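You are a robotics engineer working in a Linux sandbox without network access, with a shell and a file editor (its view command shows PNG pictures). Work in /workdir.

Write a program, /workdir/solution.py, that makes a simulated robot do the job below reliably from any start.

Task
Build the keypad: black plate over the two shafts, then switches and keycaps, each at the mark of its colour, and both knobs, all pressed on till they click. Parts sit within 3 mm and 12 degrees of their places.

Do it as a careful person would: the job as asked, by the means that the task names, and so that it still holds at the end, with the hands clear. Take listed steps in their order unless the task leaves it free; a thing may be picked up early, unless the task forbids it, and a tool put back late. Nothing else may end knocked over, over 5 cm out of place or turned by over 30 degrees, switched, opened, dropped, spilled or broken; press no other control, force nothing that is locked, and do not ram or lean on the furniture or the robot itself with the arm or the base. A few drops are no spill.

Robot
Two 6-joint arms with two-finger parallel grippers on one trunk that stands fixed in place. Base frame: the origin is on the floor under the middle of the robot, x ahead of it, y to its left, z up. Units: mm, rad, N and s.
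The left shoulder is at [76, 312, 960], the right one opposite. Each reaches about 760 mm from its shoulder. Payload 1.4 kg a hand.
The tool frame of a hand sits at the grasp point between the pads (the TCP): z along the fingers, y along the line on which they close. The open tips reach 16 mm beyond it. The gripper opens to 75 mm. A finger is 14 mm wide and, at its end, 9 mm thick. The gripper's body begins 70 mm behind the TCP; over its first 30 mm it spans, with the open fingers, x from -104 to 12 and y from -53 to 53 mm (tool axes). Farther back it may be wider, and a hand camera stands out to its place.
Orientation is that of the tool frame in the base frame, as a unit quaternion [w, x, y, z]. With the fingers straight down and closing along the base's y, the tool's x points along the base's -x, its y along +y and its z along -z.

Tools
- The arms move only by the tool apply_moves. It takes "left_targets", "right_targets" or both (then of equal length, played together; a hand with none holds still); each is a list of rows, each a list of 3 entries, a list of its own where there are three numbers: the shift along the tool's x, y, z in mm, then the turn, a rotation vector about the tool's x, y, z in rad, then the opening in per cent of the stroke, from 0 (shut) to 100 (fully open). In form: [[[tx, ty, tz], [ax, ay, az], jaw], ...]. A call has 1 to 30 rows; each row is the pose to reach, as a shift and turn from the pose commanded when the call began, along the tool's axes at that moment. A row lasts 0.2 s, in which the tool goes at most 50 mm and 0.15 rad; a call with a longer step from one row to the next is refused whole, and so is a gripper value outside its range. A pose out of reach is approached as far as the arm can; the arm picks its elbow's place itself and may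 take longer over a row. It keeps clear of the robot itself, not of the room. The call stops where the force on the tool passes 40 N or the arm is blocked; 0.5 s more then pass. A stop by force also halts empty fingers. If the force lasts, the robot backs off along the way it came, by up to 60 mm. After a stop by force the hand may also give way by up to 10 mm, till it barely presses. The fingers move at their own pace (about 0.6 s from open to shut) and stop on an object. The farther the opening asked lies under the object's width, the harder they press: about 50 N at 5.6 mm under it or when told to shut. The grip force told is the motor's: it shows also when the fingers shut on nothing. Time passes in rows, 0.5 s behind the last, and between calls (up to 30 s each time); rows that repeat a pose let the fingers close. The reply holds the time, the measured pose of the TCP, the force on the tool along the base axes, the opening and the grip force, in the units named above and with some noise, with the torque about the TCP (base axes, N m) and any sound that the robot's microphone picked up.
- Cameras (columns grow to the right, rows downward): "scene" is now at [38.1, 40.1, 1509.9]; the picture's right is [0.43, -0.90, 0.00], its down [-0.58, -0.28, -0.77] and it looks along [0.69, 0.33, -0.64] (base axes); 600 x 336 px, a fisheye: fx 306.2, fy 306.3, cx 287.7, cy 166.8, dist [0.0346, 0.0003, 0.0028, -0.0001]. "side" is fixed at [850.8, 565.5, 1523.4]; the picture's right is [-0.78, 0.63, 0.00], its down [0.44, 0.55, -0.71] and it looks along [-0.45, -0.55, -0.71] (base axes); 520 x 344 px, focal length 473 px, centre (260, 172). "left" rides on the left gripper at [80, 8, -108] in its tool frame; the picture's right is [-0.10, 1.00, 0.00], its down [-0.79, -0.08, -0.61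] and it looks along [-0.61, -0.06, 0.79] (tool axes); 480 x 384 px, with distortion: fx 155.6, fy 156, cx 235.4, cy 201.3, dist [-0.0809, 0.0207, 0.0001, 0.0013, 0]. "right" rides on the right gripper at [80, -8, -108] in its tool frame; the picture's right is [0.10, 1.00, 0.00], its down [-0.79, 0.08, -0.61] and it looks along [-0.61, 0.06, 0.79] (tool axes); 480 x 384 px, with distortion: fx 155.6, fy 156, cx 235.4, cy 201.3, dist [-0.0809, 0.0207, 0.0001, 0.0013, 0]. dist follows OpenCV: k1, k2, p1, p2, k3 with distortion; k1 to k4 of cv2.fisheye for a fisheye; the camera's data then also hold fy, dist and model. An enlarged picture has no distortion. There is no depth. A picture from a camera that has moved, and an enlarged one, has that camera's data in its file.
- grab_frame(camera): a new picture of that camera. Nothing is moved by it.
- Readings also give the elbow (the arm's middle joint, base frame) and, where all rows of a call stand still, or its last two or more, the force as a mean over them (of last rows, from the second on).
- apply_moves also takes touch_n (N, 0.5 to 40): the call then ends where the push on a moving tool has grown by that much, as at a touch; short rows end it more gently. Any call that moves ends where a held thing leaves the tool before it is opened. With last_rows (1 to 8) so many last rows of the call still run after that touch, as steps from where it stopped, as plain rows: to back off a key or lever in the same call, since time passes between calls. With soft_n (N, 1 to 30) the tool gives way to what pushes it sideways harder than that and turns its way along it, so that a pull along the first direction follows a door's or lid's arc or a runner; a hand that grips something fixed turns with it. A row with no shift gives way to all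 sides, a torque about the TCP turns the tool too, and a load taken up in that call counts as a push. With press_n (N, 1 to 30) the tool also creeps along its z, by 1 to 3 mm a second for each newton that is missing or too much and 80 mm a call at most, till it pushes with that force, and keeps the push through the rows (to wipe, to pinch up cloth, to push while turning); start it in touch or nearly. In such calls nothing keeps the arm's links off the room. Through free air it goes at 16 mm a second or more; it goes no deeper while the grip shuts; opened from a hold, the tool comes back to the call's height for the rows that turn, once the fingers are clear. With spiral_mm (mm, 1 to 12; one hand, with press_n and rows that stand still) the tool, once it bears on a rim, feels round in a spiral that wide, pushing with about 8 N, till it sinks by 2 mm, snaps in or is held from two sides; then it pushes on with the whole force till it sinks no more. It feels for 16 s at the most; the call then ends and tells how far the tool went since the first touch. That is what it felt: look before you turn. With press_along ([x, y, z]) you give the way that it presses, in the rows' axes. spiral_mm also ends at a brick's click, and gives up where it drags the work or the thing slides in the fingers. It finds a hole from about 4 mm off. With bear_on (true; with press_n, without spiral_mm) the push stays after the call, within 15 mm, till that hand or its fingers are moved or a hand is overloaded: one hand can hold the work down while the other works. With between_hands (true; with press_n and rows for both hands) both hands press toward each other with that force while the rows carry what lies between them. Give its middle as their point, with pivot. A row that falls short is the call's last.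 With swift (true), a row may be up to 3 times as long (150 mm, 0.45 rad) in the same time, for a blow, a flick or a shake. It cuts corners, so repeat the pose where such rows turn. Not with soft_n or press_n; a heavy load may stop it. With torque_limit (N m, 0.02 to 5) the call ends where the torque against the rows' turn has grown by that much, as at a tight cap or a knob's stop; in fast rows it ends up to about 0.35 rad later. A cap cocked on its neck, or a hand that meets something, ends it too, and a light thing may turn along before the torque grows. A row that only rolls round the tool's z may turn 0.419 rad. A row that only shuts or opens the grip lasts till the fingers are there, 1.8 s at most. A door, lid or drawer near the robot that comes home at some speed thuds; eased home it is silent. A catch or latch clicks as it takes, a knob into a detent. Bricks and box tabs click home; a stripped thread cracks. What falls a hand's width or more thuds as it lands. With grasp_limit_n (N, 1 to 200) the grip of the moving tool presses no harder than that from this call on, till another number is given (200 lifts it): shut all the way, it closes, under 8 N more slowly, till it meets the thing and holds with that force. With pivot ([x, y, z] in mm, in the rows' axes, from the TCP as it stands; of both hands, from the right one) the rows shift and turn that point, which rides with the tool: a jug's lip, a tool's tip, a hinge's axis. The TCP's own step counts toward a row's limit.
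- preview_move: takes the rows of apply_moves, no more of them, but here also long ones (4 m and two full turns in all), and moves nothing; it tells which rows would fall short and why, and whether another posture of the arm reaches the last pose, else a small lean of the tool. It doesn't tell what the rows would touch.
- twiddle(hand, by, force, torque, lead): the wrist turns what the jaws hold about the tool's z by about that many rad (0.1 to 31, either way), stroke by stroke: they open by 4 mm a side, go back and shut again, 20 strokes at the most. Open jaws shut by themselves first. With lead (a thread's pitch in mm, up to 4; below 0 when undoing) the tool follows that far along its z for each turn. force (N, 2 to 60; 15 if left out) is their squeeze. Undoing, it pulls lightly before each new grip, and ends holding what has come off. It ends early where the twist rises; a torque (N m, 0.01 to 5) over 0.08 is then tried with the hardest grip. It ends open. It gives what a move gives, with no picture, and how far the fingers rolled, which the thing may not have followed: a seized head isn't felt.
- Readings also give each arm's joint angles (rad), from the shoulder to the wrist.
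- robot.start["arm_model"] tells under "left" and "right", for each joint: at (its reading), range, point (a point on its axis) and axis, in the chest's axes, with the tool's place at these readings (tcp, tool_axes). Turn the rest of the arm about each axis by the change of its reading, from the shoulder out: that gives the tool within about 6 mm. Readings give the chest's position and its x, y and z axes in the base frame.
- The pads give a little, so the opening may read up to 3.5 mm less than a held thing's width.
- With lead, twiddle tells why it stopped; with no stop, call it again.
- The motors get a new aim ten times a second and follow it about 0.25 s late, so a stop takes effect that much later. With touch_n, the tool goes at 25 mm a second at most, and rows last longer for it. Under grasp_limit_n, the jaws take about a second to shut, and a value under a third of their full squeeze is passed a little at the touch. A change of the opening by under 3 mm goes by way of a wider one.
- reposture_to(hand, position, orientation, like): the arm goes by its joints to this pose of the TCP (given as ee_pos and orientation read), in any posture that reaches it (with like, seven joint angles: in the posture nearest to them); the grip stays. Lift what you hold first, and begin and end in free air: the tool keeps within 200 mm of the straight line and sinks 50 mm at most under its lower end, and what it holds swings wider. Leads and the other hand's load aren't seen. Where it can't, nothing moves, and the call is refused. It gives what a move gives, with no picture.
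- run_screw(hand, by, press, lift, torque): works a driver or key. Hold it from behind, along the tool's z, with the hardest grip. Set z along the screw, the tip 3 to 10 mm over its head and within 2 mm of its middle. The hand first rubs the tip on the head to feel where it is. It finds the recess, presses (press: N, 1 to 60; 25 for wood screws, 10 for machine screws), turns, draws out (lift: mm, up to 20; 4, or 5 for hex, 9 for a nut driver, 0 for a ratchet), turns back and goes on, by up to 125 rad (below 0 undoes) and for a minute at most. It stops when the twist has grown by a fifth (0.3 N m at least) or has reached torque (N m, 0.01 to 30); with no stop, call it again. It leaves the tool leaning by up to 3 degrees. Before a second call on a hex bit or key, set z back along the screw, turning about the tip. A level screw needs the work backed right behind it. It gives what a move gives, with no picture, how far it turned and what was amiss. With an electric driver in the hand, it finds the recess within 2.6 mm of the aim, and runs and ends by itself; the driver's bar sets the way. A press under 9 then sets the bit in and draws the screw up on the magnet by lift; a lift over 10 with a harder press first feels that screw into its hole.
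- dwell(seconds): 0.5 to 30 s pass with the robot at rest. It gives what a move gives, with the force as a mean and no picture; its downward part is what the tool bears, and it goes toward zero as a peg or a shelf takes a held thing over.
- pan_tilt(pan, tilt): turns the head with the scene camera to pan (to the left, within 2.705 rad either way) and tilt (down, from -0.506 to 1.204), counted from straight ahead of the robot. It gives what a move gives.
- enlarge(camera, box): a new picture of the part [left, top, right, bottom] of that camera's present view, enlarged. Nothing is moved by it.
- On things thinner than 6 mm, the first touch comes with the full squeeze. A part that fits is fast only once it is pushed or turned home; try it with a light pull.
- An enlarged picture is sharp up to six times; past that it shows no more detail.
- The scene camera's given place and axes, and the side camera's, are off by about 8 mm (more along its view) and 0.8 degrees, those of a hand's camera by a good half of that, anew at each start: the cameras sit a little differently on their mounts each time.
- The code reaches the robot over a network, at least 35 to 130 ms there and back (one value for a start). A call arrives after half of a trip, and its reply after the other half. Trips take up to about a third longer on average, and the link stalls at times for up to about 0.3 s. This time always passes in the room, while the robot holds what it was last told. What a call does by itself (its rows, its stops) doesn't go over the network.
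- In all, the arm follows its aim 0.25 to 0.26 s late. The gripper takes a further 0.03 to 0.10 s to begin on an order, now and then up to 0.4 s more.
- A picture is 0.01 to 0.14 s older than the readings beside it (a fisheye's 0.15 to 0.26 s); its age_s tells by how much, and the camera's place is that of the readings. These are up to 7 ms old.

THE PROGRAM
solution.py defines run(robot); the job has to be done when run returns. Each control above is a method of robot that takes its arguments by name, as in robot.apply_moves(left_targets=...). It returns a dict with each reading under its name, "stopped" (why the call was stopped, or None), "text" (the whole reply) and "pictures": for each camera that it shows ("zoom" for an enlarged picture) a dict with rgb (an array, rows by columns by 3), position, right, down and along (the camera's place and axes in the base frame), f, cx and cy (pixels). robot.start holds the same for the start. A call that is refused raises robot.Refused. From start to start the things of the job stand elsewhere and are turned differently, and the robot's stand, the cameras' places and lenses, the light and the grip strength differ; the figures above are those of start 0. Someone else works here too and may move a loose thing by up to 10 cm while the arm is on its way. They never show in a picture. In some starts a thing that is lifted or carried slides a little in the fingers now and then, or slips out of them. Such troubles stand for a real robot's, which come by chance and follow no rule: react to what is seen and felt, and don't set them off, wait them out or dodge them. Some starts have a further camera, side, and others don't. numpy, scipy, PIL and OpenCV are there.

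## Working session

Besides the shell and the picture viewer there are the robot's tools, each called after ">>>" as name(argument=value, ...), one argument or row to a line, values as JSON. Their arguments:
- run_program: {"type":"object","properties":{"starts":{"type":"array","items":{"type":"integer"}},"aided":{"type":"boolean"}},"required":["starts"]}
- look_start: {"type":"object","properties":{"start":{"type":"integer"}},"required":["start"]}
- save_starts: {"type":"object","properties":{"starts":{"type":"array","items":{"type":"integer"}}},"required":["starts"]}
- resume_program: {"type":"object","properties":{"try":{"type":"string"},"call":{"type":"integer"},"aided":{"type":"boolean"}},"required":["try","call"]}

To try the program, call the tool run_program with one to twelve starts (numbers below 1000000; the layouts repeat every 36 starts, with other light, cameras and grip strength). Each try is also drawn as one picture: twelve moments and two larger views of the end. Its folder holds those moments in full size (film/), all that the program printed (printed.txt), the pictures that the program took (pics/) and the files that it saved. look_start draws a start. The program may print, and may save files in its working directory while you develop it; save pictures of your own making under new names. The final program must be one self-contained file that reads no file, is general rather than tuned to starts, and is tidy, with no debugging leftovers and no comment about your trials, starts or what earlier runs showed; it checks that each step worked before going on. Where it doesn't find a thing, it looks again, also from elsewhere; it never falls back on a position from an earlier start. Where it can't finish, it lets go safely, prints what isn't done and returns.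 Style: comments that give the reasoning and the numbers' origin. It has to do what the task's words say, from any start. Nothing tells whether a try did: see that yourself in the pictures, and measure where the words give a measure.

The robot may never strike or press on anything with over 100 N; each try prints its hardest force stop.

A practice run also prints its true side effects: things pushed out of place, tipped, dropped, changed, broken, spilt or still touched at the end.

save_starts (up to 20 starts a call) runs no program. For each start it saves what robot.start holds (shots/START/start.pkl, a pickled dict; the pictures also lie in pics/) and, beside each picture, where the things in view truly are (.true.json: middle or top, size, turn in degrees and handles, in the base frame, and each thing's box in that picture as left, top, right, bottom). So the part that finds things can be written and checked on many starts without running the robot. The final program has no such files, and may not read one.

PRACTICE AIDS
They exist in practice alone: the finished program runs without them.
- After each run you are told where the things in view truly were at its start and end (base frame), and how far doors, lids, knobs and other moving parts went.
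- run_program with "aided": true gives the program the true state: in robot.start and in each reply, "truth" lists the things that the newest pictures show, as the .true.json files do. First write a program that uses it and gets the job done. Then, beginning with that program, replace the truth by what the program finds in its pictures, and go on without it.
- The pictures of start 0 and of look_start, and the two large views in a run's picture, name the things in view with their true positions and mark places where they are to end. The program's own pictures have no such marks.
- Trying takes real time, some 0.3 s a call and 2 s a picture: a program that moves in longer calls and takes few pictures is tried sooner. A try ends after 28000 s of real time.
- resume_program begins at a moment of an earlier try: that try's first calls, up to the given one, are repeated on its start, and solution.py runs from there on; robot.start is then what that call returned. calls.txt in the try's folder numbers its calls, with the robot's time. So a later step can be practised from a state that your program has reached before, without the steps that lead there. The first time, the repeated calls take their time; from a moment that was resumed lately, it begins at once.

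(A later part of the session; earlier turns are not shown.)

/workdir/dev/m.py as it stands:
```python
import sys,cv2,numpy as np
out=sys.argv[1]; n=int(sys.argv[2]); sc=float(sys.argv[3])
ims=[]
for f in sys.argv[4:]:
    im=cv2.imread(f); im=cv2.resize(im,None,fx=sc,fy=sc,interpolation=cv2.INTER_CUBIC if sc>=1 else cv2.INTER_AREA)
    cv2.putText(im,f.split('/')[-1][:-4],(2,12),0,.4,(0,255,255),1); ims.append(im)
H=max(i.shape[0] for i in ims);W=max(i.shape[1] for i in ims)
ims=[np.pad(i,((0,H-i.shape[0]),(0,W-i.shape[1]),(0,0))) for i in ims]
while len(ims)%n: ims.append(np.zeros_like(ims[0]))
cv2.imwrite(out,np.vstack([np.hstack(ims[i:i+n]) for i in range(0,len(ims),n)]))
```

```bash
cd /workdir; R=runs/031_start127; tail -15 $R/printed.txt; tail -5 $R/calls.txt | cut -c1-200; grep -n "^plan\|SETBACK\|^spot\|held0\|heard" $R/log.txt | cut -c1-200; tail -12 $R/log.txt | cut -c1-200
```

```text
Setback: the right arm stopped: stopped in row 5 (right hand): the held thing left the tool; the commanded pose is now the measured one.
Setback: the fingers do not get round the yellow switch.
Setback: the left arm stopped: stopped in row 14 (left hand): the held thing left the tool; the commanded pose is now the measured one.
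Setback: the yellow switch was lost from sight.
Setback: the yellow switch was lost from sight.
234 437.3 s apply_moves
235 437.4 s enlarge
236 439.2 s apply_moves
237 440.8 s apply_moves
238 444.1 s apply_moves
47:plan plate right 22.03 0.8 seat 0.65 [0. 0. 0.] [  0.   0. 180.] -3.08 0.0
50:spot plate [449.5   37.29 773.84] [-0.01  0.56 50.66] off [-2.12 -0.18  2.79] [np.float64(0.92)] 10
58:held0 [ 3.53 -0.   17.37] [  -0.01 -158.09   -0.06]
60:SETBACK the right arm stopped: stopped in row 5 (right hand): the held thing left the tool; the commanded pose is now the measured one
75:plan plate right 28.04 2.16 seat 0.66 [0. 0. 0.] [  0.   0. 180.] 41.02 1.12
78:spot plate [454.92  45.81 774.19] [-0.1   0.9  50.78] off [ 6.22 12.1   3.33] [np.float64(0.54)] 14
92:held0 [43.61 -0.01 -3.69] [  -0.05 -152.13   -0.18]
113:plan press plate right 22.0 28.54
128:plan red switch left 32.97 3.17 seat 2.32 [-42.    0.   -2.5] [ 0.  0. 90.] -4.71 0.0
159:plan red switch left 32.97 3.01 seat 2.32 [-42.    0.   -2.5] [ 0.  0. 90.] -4.71 0.0
162:spot red switch [611.83 105.12 759.67] [ 0.18  0.16 20.77] off [-0.81  3.75  0.79] [np.float64(0.98)] 38
170:held0 [ 9.11  0.02 24.76] [   0.04 -147.05    0.13]
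199:  call left 18 at [563.56  -3.96 803.35] F [-1.1  1.1  2.1] 14.2 t=256.2 {'heard': 'snap'}     miss [ 9.3  -6.21 18.25] [-0.08 -3.04  0.37]
208:plan relay yellow switch left 51.85 5.43 direct 14.72
212:spot yellow switch [722.13  78.46 760.02] [  0.44  -0.4  164.32] off [0.15 4.75 0.74] [np.float64(0.92)] 52
231:SETBACK the fingers do not get round the yellow switch
244:plan relay yellow switch left 53.89 6.54 direct 16.19
247:spot yellow switch [721.28  75.11 760.05] [  0.15  -0.53 164.59] off [-0.74  1.4   0.8 ] [np.float64(0.87)] 55
261:held0 [14.75  0.01 21.58] [ -21.98 -124.21   11.36]
264:SETBACK the left arm stopped: stopped in row 14 (left hand): the held thing left the tool; the commanded pose is now the measured one
278:plan yellow switch left 33.05 4.6 seat 3.23 [-14.    0.   -2.5] [ 0.  0. 90.] -4.71 0.0
282:spot yellow switch [639.7  115.23 758.37] [  0.08  -0.16 178.21] off [ 1.65  3.8  -1.67] [np.float64(0.65)] 62
291:SETBACK the yellow switch was lost from sight
304:plan yellow switch left 33.05 6.1 seat 3.23 [-14.    0.   -2.5] [ 0.  0. 90.] -4.71 0.0
308:spot yellow switch [640.81 115.93 757.61] [ -0.05   0.02 174.16] off [ 2.69  4.49 -2.34] [np.float64(0.69)] 68
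317:SETBACK the yellow switch was lost from sight
330:plan relay yellow switch left 49.05 2.03 direct 7.6
334:spot yellow switch [641.93 116.39 757.81] [  0.09   0.01 174.29] off [ 3.8   4.94 -2.12] [np.float64(0.63)] 74
341:held0 [14.48  0.01 21.62] [   0.02 -130.78    0.05]
  call left 29 at [ 605.25  117.89 1055.89] F [-1.1  1.3  0.2] 24.0 t=430.9      miss [-2.37 -0.59  1.52] [-0.11 -0.06  0.17]
  call left 10 at [632.18 107.1  853.86] F [ 0.3 -0.4  1.1] 24.0 t=433.5      miss [ 1.46 -3.75  5.17] [-0.15 -0.31 -0.2 ]
not spotted yellow switch [(np.float64(0.22), '[830.1 208.3 761.2] [-0.14 -0.02 20.  ]'), (np.float64(0.52), '[638.4  115.29 759.5 ] [ 0.7  -0.57  2.57]')] 73
spot yellow switch [641.93 116.39 757.81] [  0.09   0.01 174.29] off [ 3.8   4.94 -2.12] [np.float64(0.63)] 74
  call left 7 at [634.75 116.58 803.11] F [ 0.9 -0.6  0.4] 24.0 t=437.3      miss [ 0.25 -0.54 -0.44] [ 0.29 -0.19 -0.39]
part yellow switch [641.1  114.36 759.04] [-0.03 -0.13 -9.18] moved [-0.63 -2.09  1.23] [-0.02 -0.14 -3.46] 0.38 75 
  take error [  1.45   0.95 -19.82]
  call left 5 at [633.67 117.38 783.25] F [-2.5  0.5  0.4] 24.0 t=439.2      miss [-0.04  1.84  0.43] [0.18 0.15 0.2 ]
  take error [-0.34  1.79 -0.43]
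  call left 4 at [634.49 116.78 784.12] F [-0.8 -0.1  1. ] 14.3 t=440.8 
held0 [14.48  0.01 21.62] [   0.02 -130.78    0.05]
  call left 5 at [631.3  118.3  845.42] F [-0.6  0.  -1. ] 13.9 t=444.1      miss [ -3.07   1.48 -10.12] [-0.26  1.15  0.06]
```

View /workdir/runs/031_start127/film.png

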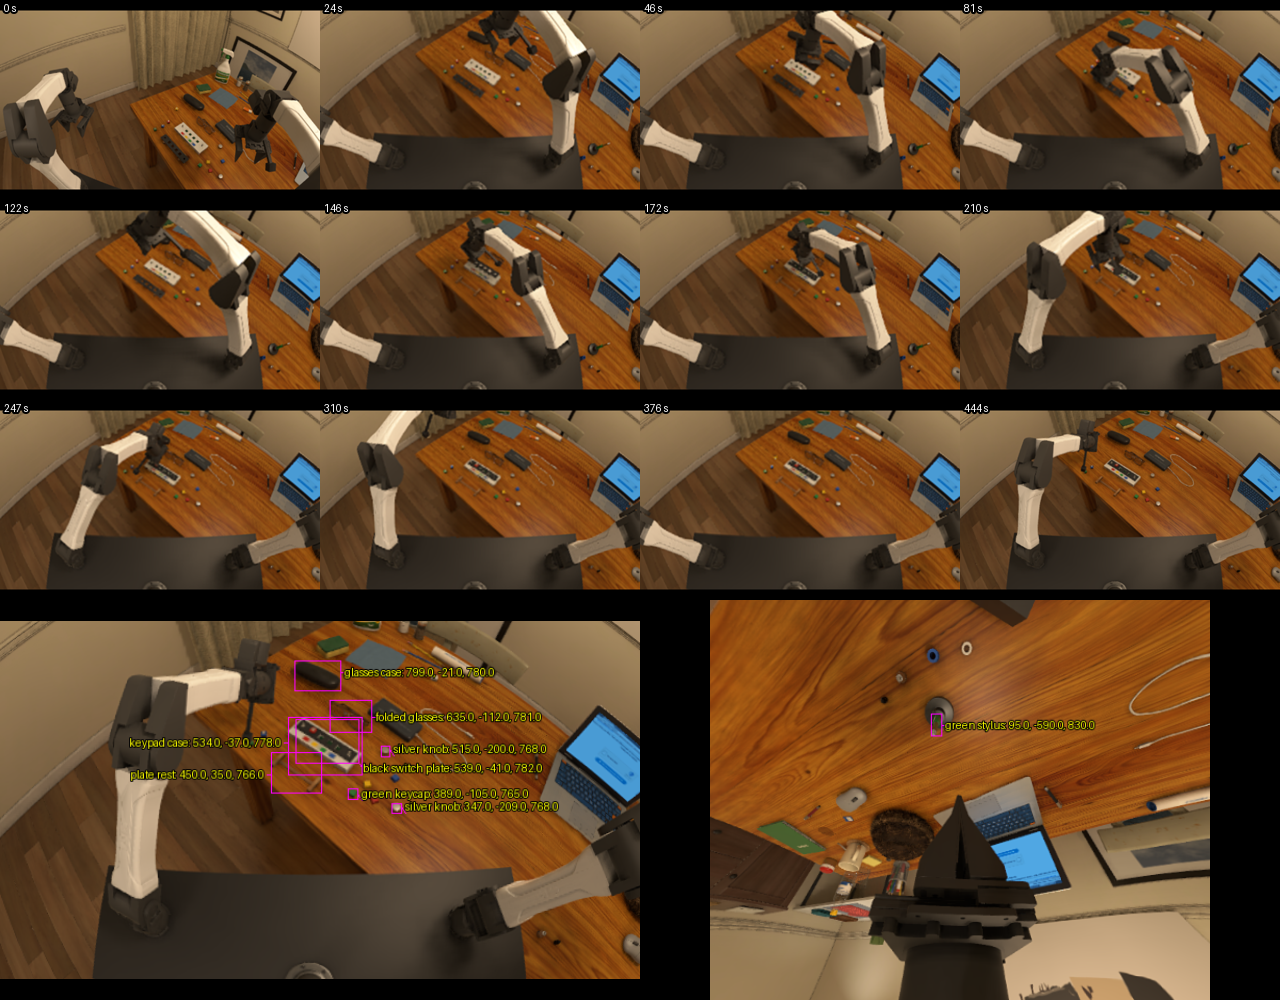

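```bash
cd /workdir; R=runs/031_start127; ls -la --time-style=full-iso $R | grep -v fit_ ; ls -la --time-style=full-iso runs/031_start*/film.png runs/031_start*/fit_001.jpg | awk '{print $7,$9}' | sort; tail -22 $R/texts.txt | cut -c1-400; free -m; dmesg 2>/dev/null | tail -3
```

```text
total 11364
drwxr-xr-x  4 agent agent    4096 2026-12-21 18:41:23.006992984 +0000 .
drwxr-xr-x 82 agent agent    4096 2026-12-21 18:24:24.486957881 +0000 ..
-rw-r--r--  1 agent agent    5109 1970-01-01 00:00:00.000000000 +0000 calls.txt
drwxr-xr-x  2 agent agent    4096 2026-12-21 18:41:22.806992977 +0000 film
-rw-r--r--  1 agent agent 1497842 1970-01-01 00:00:00.000000000 +0000 film.png
-rw-r--r--  1 agent agent   30532 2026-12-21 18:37:08.021531033 +0000 log.txt
drwxr-xr-x  2 agent agent   12288 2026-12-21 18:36:57.376345586 +0000 pics
-rw-r--r--  1 agent agent    2106 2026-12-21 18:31:40.182972897 +0000 press.pkl
-rw-r--r--  1 agent agent     426 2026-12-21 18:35:55.674981702 +0000 printed.txt
-rw-r--r--  1 agent agent   97824 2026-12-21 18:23:24.307986021 +0000 solution.py
-rw-r--r--  1 agent agent  104455 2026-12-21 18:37:08.010984195 +0000 texts.txt
-rw-r--r--  1 agent agent 4251778 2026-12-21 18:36:57.850983845 +0000 views.pkl
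00:00:00.000000000 runs/031_start109/film.png
00:00:00.000000000 runs/031_start116/film.png
00:00:00.000000000 runs/031_start118/film.png
00:00:00.000000000 runs/031_start121/film.png
00:00:00.000000000 runs/031_start122/film.png
00:00:00.000000000 runs/031_start123/film.png
00:00:00.000000000 runs/031_start124/film.png
00:00:00.000000000 runs/031_start126/film.png
00:00:00.000000000 runs/031_start127/film.png
00:00:00.000000000 runs/031_start131/film.png
00:00:00.000000000 runs/031_start134/film.png
00:00:00.000000000 runs/031_start138/film.png
18:24:01.746957097 runs/031_start127/fit_001.jpg
18:24:10.726957407 runs/031_start118/fit_001.jpg
18:24:12.957224398 runs/031_start123/fit_001.jpg
18:24:14.962957553 runs/031_start131/fit_001.jpg
18:24:52.114958833 runs/031_start121/fit_001.jpg
18:24:52.598958850 runs/031_start109/fit_001.jpg
18:24:52.956985034 runs/031_start116/fit_001.jpg
18:24:54.712269822 runs/031_start138/fit_001.jpg
18:24:59.546959089 runs/031_start122/fit_001.jpg
18:25:19.734959785 runs/031_start134/fit_001.jpg
18:25:24.930959964 runs/031_start124/fit_001.jpg
18:25:31.597128170 runs/031_start126/fit_001.jpg
clock: 444.1
left_ee_pos: [631.4, 113.9, 848.9]
left_orientation: [0.412, 0.073, 0.907, -0.048]
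left_wrist_force: [-0.6, 0.0, -1.0]
left_wrist_torque: [-0.04, -0.06, 0.0]
left_grip_width: 13.9
left_finger_force: 55.2
left_joint angles: [0.333, 0.838, 0.0, 1.367, 0.087, 1.674, 0.126]
left_elbow: [264.4, 225.7, 1134.0]
right_ee_pos: [132.8, -593.0, 1049.6]
right_orientation: [0.06, 0.625, 0.778, -0.041]
right_wrist_force: [0.5, -0.3, -0.1]
right_wrist_torque: [-0.01, 0.0, 0.01]
right_grip_width: 0.0
right_finger_force: 42.0
right_joint angles: [-1.333, 0.188, 0.0, 1.323, 1.485, 1.562, 0.021]
right_elbow: [73.1, -370.0, 1219.2]
left joints allow a turn about the tool's z of: [2.094, -1.92]
chest position: [0.0, -0.0, 959.8]
chest axes: [[1.0, 0.0, 0.0], [0.0, 1.0, 0.0], [0.0, 0.0, 1.0]]
head pan, tilt: [0.0, 1.1] 

               total        used        free      shared  buff/cache   available
Mem:            3987         405        3240          13         586        3582
Swap:              0           0           0
```

```bash
cd /workdir; R=runs/031_start127; sed -n '56,61p;208,231p;244,292p' $R/log.txt | grep -v "^found" | cut -c1-190; python3 dev/m.py /tmp/a.png 4 0.8 $R/fit_014.jpg $R/fit_05[2-7].jpg $R/fit_06[2-5].jpg $R/fit_075.jpg
```

```text
  take error [-0.31 -1.32  0.07]
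  call right 4 at [447.96  34.64 790.89] F [2.7 2.3 1. ] 34.8 t=82.6 
held0 [ 3.53 -0.   17.37] [  -0.01 -158.09   -0.06]
  call right 5 at [446.44  32.69 845.55] F [-3.  -3.  -0.6] 0.1 t=84.4 {'stopped': 'stopped in row 5 (right hand): the held thing left the tool; the commanded pose is now the measured one', 
SETBACK the right arm stopped: stopped in row 5 (right hand): the held thing left the tool; the commanded pose is now the measured one
  call right 12 at [ 404.55   -5.83 1052.25] F [-3.6 -3.3 -3.1] 0.1 t=88.2      miss [ 0.6  -1.85  2.14] [ 0.07 -0.48 -0.07]
plan relay yellow switch left 51.85 5.43 direct 14.72
  call left 3 at [563.3   -3.13 854.53] F [-0.8  0.2 -1.5] 18.7 t=264.4      miss [-0.02 -0.28 -0.9 ] [ 0.13 -0.12  0.01]
  call left 7 at [701.32  78.71 865.08] F [-5.   1.   0.2] 24.0 t=266.5      miss [-2.38 -0.67  9.64] [ 0.16 -0.19  0.31]
  call left 2 at [704.87  77.66 848.26] F [-6.2  1.7  1.2] 24.0 t=267.4      miss [ 0.19 -1.39  0.6 ] [-0.1  -0.34 -0.19]
spot yellow switch [722.13  78.46 760.02] [  0.44  -0.4  164.32] off [0.15 4.75 0.74] [np.float64(0.92)] 52
  call left 6 at [716.05  81.12 804.66] F [-15.1   5.4   2.5] 24.0 t=269.6      miss [ 1.92  0.42 -0.72] [-0.25  0.15 -0.67]
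part yellow switch [722.64  77.63 759.64] [  0.16   0.17 -15.68] moved [ 0.72 -0.67 -0.38] [ 0.13  0.19 -0.01] 0.97 53 
  take error [  1.58   1.73 -21.34]
  call left 6 at [715.5   80.08 786.47] F [ 5.7 -2.4  2. ] 24.0 t=271.7      miss [0.82 0.23 3.47] [-0.08 -0.34  0.06]
  take error [ 0.76  0.44 -3.46]
  call left 2 at [715.2   79.78 786.06] F [-2.1  0.8  1.7] 24.0 t=272.7      miss [ 0.52 -0.07  3.07] [ 0.08 -0.25  0.1 ]
  take error [ 0.56  0.07 -3.06]
  call left 2 at [716.01  79.77 785.75] F [-5.8  1.3  2.5] 24.0 t=273.7      miss [ 1.32 -0.07  2.77] [ 0.23 -0.25  0.15]
  take error [ 1.34  0.28 -2.74]
  call left 3 at [713.58  80.49 785.09] F [-12.    4.2   1.3] 24.0 t=275.0      miss [-0.99  0.6  -7.93] [0.11 0.31 0.03]
  call left 2 at [714.3   79.29 784.89] F [-5.2  2.   0.9] 24.0 t=275.9      miss [-0.38 -0.57  1.87] [0.18 0.42 0.12]
  take error [-0.18 -0.66 -1.88]
  call left 2 at [714.7   79.49 786.07] F [ 3.2 -0.5  1.4] 24.0 t=276.9      miss [ 0.02 -0.37  3.07] [ 0.07 -0.2   0.09]
  take error [ 0.15 -0.35 -3.06]
  call left 2 at [714.9   79.98 785.97] F [ 1.6 -0.9  2.6] 24.0 t=277.9      miss [0.22 0.13 2.97] [ 0.02 -0.2  -0.01]
  take error [ 0.21  0.18 -2.96]
  call left 2 at [715.79  79.99 786.08] F [ 2.9 -0.6  1.4] 24.0 t=279.0      miss [1.12 0.13 3.07] [-0.22 -0.08 -0.02]
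  take error [ 1.07  0.42 -3.07]
SETBACK the fingers do not get round the yellow switch
plan relay yellow switch left 53.89 6.54 direct 16.19
  call left 30 at [ 633.98  105.03 1055.37] F [0.5 0.3 0.9] 29.1 t=309.5      miss [-4.15  0.37  5.27] [-0.24 -0.2  -0.24]
  call left 10 at [708.89  81.78 845.79] F [-6.6  2.5  0.1] 29.1 t=312.1      miss [ 2.39  0.19 -1.52] [-0.02 -0.1  -0.11]
spot yellow switch [721.28  75.11 760.05] [  0.15  -0.53 164.59] off [-0.74  1.4   0.8 ] [np.float64(0.87)] 55
  call left 6 at [712.18  79.56 807.07] F [-0.8 -0.4  1.7] 29.1 t=314.3      miss [-1.9  -0.67  1.94] [0.02 0.25 0.06]
part yellow switch [722.23  74.3  759.52] [  0.1   -0.17 -16.06] moved [ 1.13 -0.53 -0.53] [ 0.12 -0.16 -0.65] 0.89 56 
  take error [ -1.86  -1.32 -23.92]
  call left 6 at [715.03  77.59 782.14] F [11.5 -2.8 -2.5] 29.1 t=316.5      miss [-0.07 -1.92 -0.45] [-0.03  0.17  0.13]
part yellow switch [721.56  75.95 760.8 ] [  0.34  -0.15 -16.97] moved [0.05 0.89 0.75] [ 0.35 -0.11 -1.56] 0.85 57 
  take error [ 2.83 -1.78  2.31]
  call left 2 at [711.48  79.66 776.35] F [ 4.7 -1.3 -1.4] 28.9 t=317.8      miss [-2.96 -1.62 -7.55] [0.45 0.57 0.1 ]
part yellow switch [719.62  78.11 760.37] [  0.25   0.09 -18.29] moved [-2.4   2.45  0.33] [ 0.23  0.12 -2.88] 0.84 58 
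  take error [ 1.7  -3.75  7.51]
  call left 3 at [712.87  83.39 783.8 ] F [ 1.5 -1.1 -1.5] 29.3 t=319.3      miss [ 0.17 -0.19  0.37] [0.11 0.01 0.01]
part yellow switch [720.17  77.8  760.52] [  0.34  -0.07 -18.32] moved [-1.79  2.3   0.47] [ 0.34 -0.03 -2.92] 0.84 59 
  take error [-0.22  0.28  0.2 ]
  call left 4 at [712.99  83.08 785.09] F [ 6.1 -1.3 -0.2] 14.0 t=321.2 
held0 [14.75  0.01 21.58] [ -21.98 -124.21   11.36]
  call left 5 at [704.83  86.34 853.64] F [ 1.2 -1.  -0.8] 14.0 t=323.9      miss [ 0.4   0.43 -1.81] [-0.13  0.16 -0.1 ]
  call left 14 at [414.83 -52.91 857.76] F [-1.5  2.7  1.2] 0.1 t=327.4 {'stopped': 'stopped in row 14 (left hand): the held thing left the tool; the commanded pose is now the measured one',
SETBACK the left arm stopped: stopped in row 14 (left hand): the held thing left the tool; the commanded pose is now the measured one
  call left 11 at [ 416.29  -53.06 1045.84] F [ 0.5  0.6 -1.4] 0.1 t=331.1      miss [ 1.5  -0.21 -6.33] [0.06 0.59 0.42]
  call left 30 at [ 148.35  589.48 1052.75] F [1.8 1.5 0.9] 0.1 t=338.6      miss [ 0.46 -0.35  0.7 ] [ 0.15  0.09 -0.21]
  call left 2 at [ 137.38  588.19 1051.98] F [1.  7.6 4. ] 0.1 t=339.7      miss [ 0.04 -0.81 -0.17] [ 0.21  0.05 -0.05]
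map 60
plan yellow switch left 33.05 4.6 seat 3.23 [-14.    0.   -2.5] [ 0.  0. 90.] -4.71 0.0
  call left 25 at [ 535.71  143.95 1055.76] F [-4.4  2.  -3.3] 24.0 t=356.0      miss [0.57 0.63 3.81] [ 0.4  -0.   -0.11]
  call left 11 at [624.99 111.76 851.23] F [-6.1  2.6 -1.1] 24.0 t=358.9      miss [-3.27 -0.94  0.95] [-0.06 -0.15 -0.09]
not spotted yellow switch [(np.float64(0.52), '[637.99 115.04 759.66] [   0.21    0.96 -179.77]')] 61
spot yellow switch [639.7  115.23 758.37] [  0.08  -0.16 178.21] off [ 1.65  3.8  -1.67] [np.float64(0.65)] 62
  call left 6 at [635.63 116.72 808.28] F [-3.2  0.2 -0.1] 24.0 t=362.3      miss [0.62 1.35 2.69] [-0.1  -0.18  0.04]
part yellow switch [638.4  114.77 758.83] [ 0.06 -0.34 -5.67] moved [-1.28 -0.51  0.46] [ 0.06 -0.34 -3.88] 0.49 63 
  take error [  2.01   1.35 -23.77]
  call left 6 at [635.58 114.76 784.89] F [ 1.  -0.2  1.4] 24.0 t=364.4      miss [ 1.85 -0.46  0.84] [-0.08  0.16 -0.17]
part yellow switch [638.44 114.39 759.29] [-0.07 -0.16 -7.46] moved [-1.24 -0.88  0.93] [-0.07 -0.16 -5.67] 0.34 64 
  take error [2.28 0.01 0.01]
  call left 2 at [632.63 115.28 778.19] F [ 4.2 -1.6  0.3] 24.0 t=365.7      miss [-1.07  0.25 -6.37] [-0.18  0.16 -0.01]
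part yellow switch [629.07 117.43 763.86] [ -0.07  -0.2  -20.73] moved [-10.7    1.87   5.5 ] [ -0.06  -0.21 -18.93] 0.23 65 
SETBACK the yellow switch was lost from sight
  call left 16 at [ 543.28  146.67 1059.59] F [-5.5  1.8 -2.8] 24.0 t=370.4      miss [1.42 2.18 7.46] [ 0.27 -0.51  0.13]
```

View /tmp/a.png

```text
read_image /tmp/a.png failed: ret.returncode=1, ret.stderr=b'convert: the picture is 5760x2304 pixels; each side may be at most 4096\n'
```

```bash
cd /workdir; R=runs/031_start127; python3 dev/m.py /tmp/a.png 4 0.8 $R/fit_014.jpg $R/fit_05[37].jpg $R/fit_06[2-5].jpg $R/fit_075.jpg; python3 - <<'EOF'
import cv2; im=cv2.imread('/tmp/a.png'); print(im.shape)
EOF
cat dev/m.py
```

```text
(614, 1536, 3)
import sys,cv2,numpy as np
out=sys.argv[1]; n=int(sys.argv[2]); sc=float(sys.argv[3])
ims=[]
for f in sys.argv[4:]:
    im=cv2.imread(f); im=cv2.resize(im,None,fx=sc,fy=sc,interpolation=cv2.INTER_CUBIC if sc>=1 else cv2.INTER_AREA)
    cv2.putText(im,f.split('/')[-1][:-4],(2,12),0,.4,(0,255,255),1); ims.append(im)
H=max(i.shape[0] for i in ims);W=max(i.shape[1] for i in ims)
ims=[np.pad(i,((0,H-i.shape[0]),(0,W-i.shape[1]),(0,0))) for i in ims]
while len(ims)%n: ims.append(np.zeros_like(ims[0]))
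cv2.imwrite(out,np.vstack([np.hstack(ims[i:i+n]) for i in range(0,len(ims),n)]))
```

View /tmp/a.png

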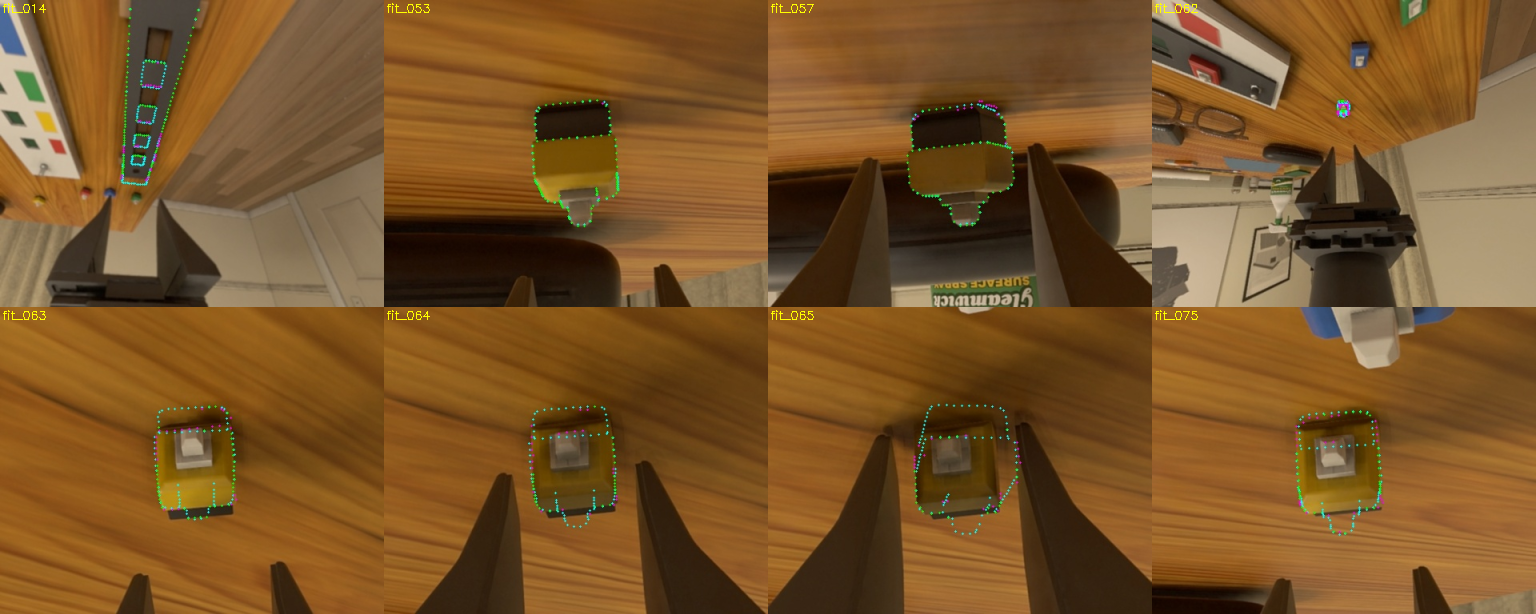

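```bash
cd /workdir && wc -l src/*.py && cat src/d_arm.py
```

```text
  103 src/a_geom.py
  190 src/b_shapes.py
  230 src/c_vision.py
  291 src/d_arm.py
   76 src/e_survey.py
  135 src/f_bench.py
  167 src/g_plan.py
  634 src/h_work.py
 1826 total


# ------------------------------------------------------------------ the arms

def camera_pose(picture):
    pose = shift(*picture["position"])
    axes = np.array([picture["right"], picture["down"], picture["along"]]).T
    pose[:3, :3] = Rotation.from_matrix(axes).as_matrix()
    return pose


def box_round(lens, local):
    """The box of a hand camera's picture that holds these points (camera's frame), up to the
    sharp six times enlarged."""
    local = np.array(local, float)
    local[:, 2] = np.maximum(local[:, 2], 0.4 * np.hypot(local[:, 0], local[:, 1]))
    matrix = np.array([[lens["f"], 0, lens["cx"]], [0, lens["fy"], lens["cy"]], [0, 0, 1]])
    pixels = cv2.projectPoints(local[None], np.zeros(3), np.zeros(3), matrix, np.array(lens["dist"], float))[0]
    size = np.array(lens["rgb"].shape[1::-1], float)
    pixels = pixels.reshape(-1, 2).clip(0, size)
    half = size / 2 * np.clip((np.ptp(pixels, axis=0) / size).max(), 1 / 6, 1)
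    middle = np.clip((pixels.min(0) + pixels.max(0)) / 2, half, size - half)
    return [int(round(value)) for value in (*(middle - half), *(middle + half))]


def hand_pose(position, heading, tilt):
    """Fingers down but leaning by tilt toward heading, closing level; the camera trails."""
    return upright(position, heading) @ turn("y", np.pi - tilt)


def heading_of(hand):
    return yaw_of(hand) + np.pi


def tilt_of(hand):
    return np.arctan2(-hand[2, 0], -hand[2, 2])


class Arm:
    """One arm. Its poses are true ones: the read pose, put right by the joints' offsets."""

    # Lengths and ranges from robot.start["arm_model"]: azimuth, shoulder, elbow (0 is
    # straight), pitch, yaw, roll. The azimuth is kept to the front and the arm's own side.
    UPPER, FORE, WRIST, BEND = 264.0, 252.3, 73.6, 0.2402
    LOW = np.array([-1.9, -1.536, 0.0, -1.536, -1.536, -2.059])
    HIGH = np.array([1.9, 2.059, 2.814, 1.536, 1.536, 2.059])
    TO_TCP = shift(44, 0, 166.6)
    STROKE = 75.0
    # The joints' springs in N mm/rad, from the torque read against their lag under a push.
    STIFFNESS = np.array([80, 90, 80, 20, 20, 20]) * 1e3

    def __init__(self, robot, hand):
        self.robot, self.hand = robot, hand
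        self.side = 1 if hand == "left" else -1
        self.root = np.array(robot.start["chest position"]) + (60, 300 * self.side, 0)
        self.offsets, self.frame, self.gains = np.zeros(6), np.eye(4), np.ones(3)
        self.jaw = self.STROKE
        self.calibrated = False
        self.clicks = 0
        self.aim = None
        self.note(robot.start)
        self.lens = robot.start["pictures"][hand]
        self.given_mount = self.mount = inverse(self.read) @ camera_pose(self.lens)

    def note(self, reply):
        w, x, y, z = reply[f"{self.hand}_orientation"]
        self.read = self.frame @ shift(*reply[f"{self.hand}_ee_pos"])
        self.read[:3, :3] = Rotation.from_quat([x, y, z, w]).as_matrix()
        self.opening = reply[f"{self.hand}_grip_width"]
        self.push = reply[f"{self.hand}_wrist_force"][2]
        self.force = np.r_[reply[f"{self.hand}_wrist_force"], reply[f"{self.hand}_wrist_torque"]]  # DBG
        return reply

    def call(self, control, **arguments):
        try:
            reply = control(**arguments)
        except self.robot.Refused as refusal:
            raise Setback(f"a call was refused: {refusal}") from refusal
        # A part snaps as it catches, and pops if it is pulled off again.
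        heard = str(reply.get("heard"))
        self.clicks += heard.count("snap") + heard.count("click") - heard.count("pop")
        note_truth(reply)  # DBG
        if reply.get("heard") and "pictures" in reply and "zoom" in (reply["pictures"] or {}): log("HEARD in look", heard)  # DBG
        return reply

    def displace(self, way):
        """Shifts the frame in which this arm's places are told."""
        self.root, self.frame, self.read = self.root + way, shift(*way) @ self.frame, shift(*way) @ self.read

    def forward(self, joints):
        azimuth, shoulder, elbow, pitch, yaw, roll = joints
        return (upright(self.root, azimuth) @ shift(20) @ turn("y", shoulder) @ shift(z=self.UPPER)
                @ turn("y", elbow) @ shift(z=self.FORE) @ turn("y", pitch + self.BEND)
                @ shift(z=self.WRIST) @ turn("x", -yaw) @ turn("z", roll) @ self.TO_TCP)

    def solve(self, pose):
        """The joint angles for a pose, and how many mm the arm is short of full stretch."""
        wrist = pose[:3, 3] - pose[:3, :3] @ self.TO_TCP[:3, 3] - self.root
        azimuth = np.arctan2(wrist[1], wrist[0])
        axes = turn("z", -azimuth)[:3, :3] @ pose[:3, :3]
        slope = np.arctan2(axes[0, 2], axes[2, 2]) % (2 * np.pi)
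        out = np.hypot(wrist[0], wrist[1]) - 20 - self.WRIST * np.sin(slope)
        high = wrist[2] - self.WRIST * np.cos(slope)
        span = np.hypot(out, high)
        elbow = np.arccos(np.clip((span ** 2 - self.UPPER ** 2 - self.FORE ** 2)
                                  / (2 * self.UPPER * self.FORE), -1, 1))
        shoulder = np.arctan2(out, high) - np.arctan2(self.FORE * np.sin(elbow),
                                                      self.UPPER + self.FORE * np.cos(elbow))
        joints = [azimuth, shoulder, elbow, slope - shoulder - elbow - self.BEND,
                  np.arcsin(np.clip(axes[1, 2], -1, 1)), np.arctan2(axes[1, 0], axes[1, 1])]
        return np.array(joints), self.UPPER + self.FORE - span

    def strain(self, pose):
        """A cost for a pose near the arm's limits; infinite beyond them. The command has to lie
        up to 10 mm and 3 degrees past the pose, to make up for sag and friction."""
        joints, slack = self.solve(pose)
        joints -= self.offsets
        room = np.delete(np.minimum(joints - self.LOW, self.HIGH - joints), 2).min()
        room = min(room, self.HIGH[2] - joints[2])
        if slack < 7 or room < 0.05:
            return np.inf
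        return 3 * ramp(slack, 28, 7) ** 2 + ramp(room, 0.2, 0.05) ** 2

    def within_reach(self, pose, margin=14):
        """The pose, or one near it: margin mm short of a straight arm, with all joints in range."""
        for _ in range(3):
            lacking = max(0, margin - self.solve(pose)[1])
            pose = shift(*lacking * unit((self.root - pose[:3, 3]) * (1, 1, 0))) @ pose
        joints = self.solve(pose)[0] - self.offsets
        return self.forward(joints.clip(self.LOW + 0.04, self.HIGH - 0.04) + self.offsets)

    def offset(self, pose, offsets):
        joints = self.solve(pose)[0]
        return self.forward(joints + offsets) @ inverse(self.forward(joints)) @ pose

    def zeroing(self, offsets):
        """However the joints are off, the TCP's place is read about right with the hand straight
        down in front of the shoulder. This shift makes it so."""
        home = hand_pose(self.root + (270, -50 * self.side, -110), 0, 0)
        return (home - self.offset(home, offsets))[:3, 3]

    @property
    def pose(self):
        return self.offset(self.read, self.offsets)

    @property
    def aimed(self):
        return self.pose if self.aim is None else self.offset(self.aim, self.offsets)

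    def as_read(self, pose):
        """What the motors will read at a true pose; the second pass takes out the first's error."""
        read = self.offset(pose, -self.offsets)
        return read @ inverse(self.offset(read, self.offsets)) @ pose

    def rows(self, steps, jaw):
        return {f"{self.hand}_targets": [[step[3:].tolist(), step[:3].tolist(), 100 * jaw / self.STROKE]
                                         for step in steps]}

    def send(self, steps):
        reply = self.note(self.call(self.robot.apply_moves, **self.rows(steps, self.jaw)))
        log("  call", self.hand, len(steps), "at", self.pose[:3, 3], "F", np.array(reply[f"{self.hand}_wrist_force"]), self.opening, remarks(reply), end="")  # DBG
        return reply

    def follow(self, poses, jaw=None, pressing=False):
        """Runs through the poses, a row each. The rows count from the commanded pose, but are
        reckoned from the read one: so every call also makes up for the sag that has built up.
        While the tool bears on something they are reckoned from the aim, lest the push build up.
        False if a row was out of reach, which ends the move."""
        self.jaw = self.jaw if jaw is None else float(np.clip(jaw, 0, self.STROKE))
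        origin, reads = self.read if self.aim is None else self.aim, [self.as_read(pose) for pose in poses]
        self.aim = None
        for first in range(0, len(reads), 30):
            rows = reads[first:first + 30]
            reply = self.send([to_vector(inverse(origin) @ read) for read in rows])
            origin = rows[-1]
            log("     miss", pv(shift(*(self.read[:3, 3] - origin[:3, 3])) @ from_vector(np.r_[to_vector(inverse(origin) @ self.read)[:3], 0, 0, 0])))  # DBG
            if pressing: keep("press", (self.hand, origin, self.read, self.force))  # DBG
            if reply["stopped"]:
                raise Setback(f"the {self.hand} arm stopped: {reply['stopped']}")
            if "out of reach" in reply["text"]:
                return False
        # In free air, friction shows as a push of 4 N at the most.
        blocked = self.push > 5 and self.read[2, 3] > origin[2, 3] + 1
        self.aim = origin if pressing or blocked else None
        return True

    def line(self, goal, pace=30.0, jaw=None):
        """A straight move at pace mm a row, and one more row to settle."""
        self.follow([*straight(self.aimed, goal, pace), goal], jaw)

    def press(self, goal, force, hop=0):
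        """Goes gently to goal, by way of a point hop mm over it, and aims past it as far as it
        takes to push down with this force. Aiming straight down would also shove outward, as
        shoulder and elbow give way. At over 4 mm a row the touch would be a knock."""
        joints = self.solve(goal)[0]
        levers = np.array([self.forward(joints + 1e-3 * step)[2, 3] - goal[2, 3] for step in np.eye(6)]) / 1e-3
        aim = self.forward(joints - force * levers / self.STIFFNESS)
        if hop:
            top = self.within_reach(shift(z=hop) @ goal, 4)
            lead = [*straight(self.aimed, top, 15), top, *straight(top, goal, 3)]
        else:
            lead = straight(self.pose, goal, 3) if self.aim is None else [self.aimed]
        self.follow([*lead, *straight(lead[-1], aim, 4), aim], pressing=True)

    def feel(self, goal):
        """Lowers the hand to a touch near goal: till it pushes clearly, or pushes a little and
        5 mm more bring it no lower. Gives its pose there; the links bend by 0.15 mm a newton."""
        for depth in range(4, 35, 5):
            before = self.pose[2, 3]
            self.press(shift(z=-depth) @ goal, 0.5)
            if self.push > 8 or depth > 4 and self.push > 3.5 and self.pose[2, 3] > before - 1:
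                touch = shift(z=0.15 * self.push) @ self.pose
                self.ease()
                return touch
        raise Setback(f"the {self.hand} hand finds nothing under it")

    def ease(self):
        """Takes the push back without moving: a sideways pull of a few N levers a keycap off."""
        self.line(shift(z=-1) @ self.pose, 8)

    def swing(self, start, goal):
        """Poses from start to goal by even turns of the joints, which stay in range that way.
        Where that would dip under the straight line, they are raised to it."""
        first, last = self.solve(self.as_read(start))[0], self.solve(self.as_read(goal))[0]
        for count in itertools.count(2):
            poses = []
            for part in np.linspace(0, 1, count + 1):
                eased = part - 0.5 * np.sin(2 * np.pi * part) / (2 * np.pi)
                pose = self.forward(first + eased * (last - first) + self.offsets)
                pose[2, 3] = max(pose[2, 3], start[2, 3] + eased * (goal[2, 3] - start[2, 3]))
                poses.append(self.within_reach(pose, 4))
            poses[0], poses[-1] = start, goal
            steps = np.array([to_vector(inverse(a) @ b) for a, b in zip(poses, poses[1:])])
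            # A row may go 50 mm and 0.15 rad.
            if np.linalg.norm(steps[:, 3:], axis=1).max() < 44 and np.linalg.norm(steps[:, :3], axis=1).max() < 0.135:
                return poses[1:]

    def allowed(self, pose, jaw):
        """Whether the robot lets the hand come down to a pose; it keeps it off its own body."""
        if box_distance(pose[:3, 3], *BEAM) > 110:
            return True
        top = self.within_reach(shift(z=max(0, self.root[2] - pose[2, 3])) @ pose)
        steps = [to_vector(inverse(self.read) @ self.as_read(row)) for row in [*self.swing(self.pose, top)[:-1][::4], top, pose]]
        reply = self.call(self.robot.preview_move, **self.rows(steps, jaw))
        log("  allowed?", pose[:3, 3], reply["text"][:200])  # DBG
        return "body" not in reply["text"] and "no clear posture" not in reply["text"]

    def grip(self, jaw):
        """Moves the fingers alone. The least shift in the rows would jolt the joints."""
        self.jaw = float(np.clip(jaw, 0, self.STROKE))
        self.send([np.zeros(6)] * 4)

    def look(self, points):
        """A view from the hand's camera that holds these points."""
        local = carry(inverse(self.pose @ self.mount), points)
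        picture = self.call(self.robot.enlarge, camera=self.hand, box=box_round(self.lens, local))["pictures"]["zoom"]
        # The arm has gone on settling since its last reply.
        self.read = self.frame @ camera_pose(picture) @ inverse(self.given_mount)
        return View(picture, self.pose @ self.mount, self.gains)

    def fingers(self):
        return finger_shape(self.opening), self.pose

    def see_fingertips(self):
        """The camera's place on the gripper as the open fingertips show it: (share, mount)."""
        view = self.look(carry(self.pose, box_corners((2, -55, -19), (8, 55, 18))))
        tips, share = track(finger_shape(self.STROKE), self.pose, [view], [],
                            (0.002, 0.002, 0.008, 6, 6, 6), (9, 5, 2, 1, 0.6))
        log("tips", pv(inverse(self.pose) @ tips), share, sketch(view, finger_shape(75), tips, sc=1))  # DBG
        return share, inverse(tips) @ view.pose

    def fit_offsets(self, sights, known, doubt):
        """Fits the joints' offsets to sights of the case: (read pose, case in the camera's frame).
        Gives the case's pose, a small turn for the camera's mount, and the worst miss in mm."""
        def misses(x):
            case, tweak = upright(x[6:9], x[9]), from_vector(np.r_[x[10:], 0, 0, 0])
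            return np.array([to_vector(inverse(case) @ self.offset(read, x[:6]) @ tweak @ self.mount @ seen)
                             for read, seen in sights])

        def oddness(x):
            return (x + np.r_[np.zeros(6), self.zeroing(x[:6]), np.zeros(4)] - expected) / spread

        # A sight is good to 0.3 degrees and, as the arm bends, to 1.5 mm. The shoulder and elbow
        # read within a degree, the wrist within three, and the mount is turned by half a degree.
        expected = np.r_[np.zeros(6), known[:3, 3], yaw_of(known), 0, 0, 0]
        spread = np.r_[0.01, 0.015, 0.015, 0.05, 0.05, 0.05, doubt, doubt, doubt, doubt / 500, 0.008, 0.008, 0.008]
        x = least_squares(lambda x: np.r_[(misses(x) / np.repeat((0.005, 1.5), 3)).ravel(), oddness(x)],
                          expected, x_scale=spread).x
        self.offsets = x[:6]
        log("cal", x[:6] / DEG, x[6:9], x[9] / DEG, x[10:] / DEG, abs(misses(x)[:, 3:]).max(), abs(misses(x)[:, :3]).max() / DEG)  # DBG
        return upright(x[6:9], x[9]), from_vector(np.r_[x[10:], 0, 0, 0]), abs(misses(x)[:, 3:]).max()
```

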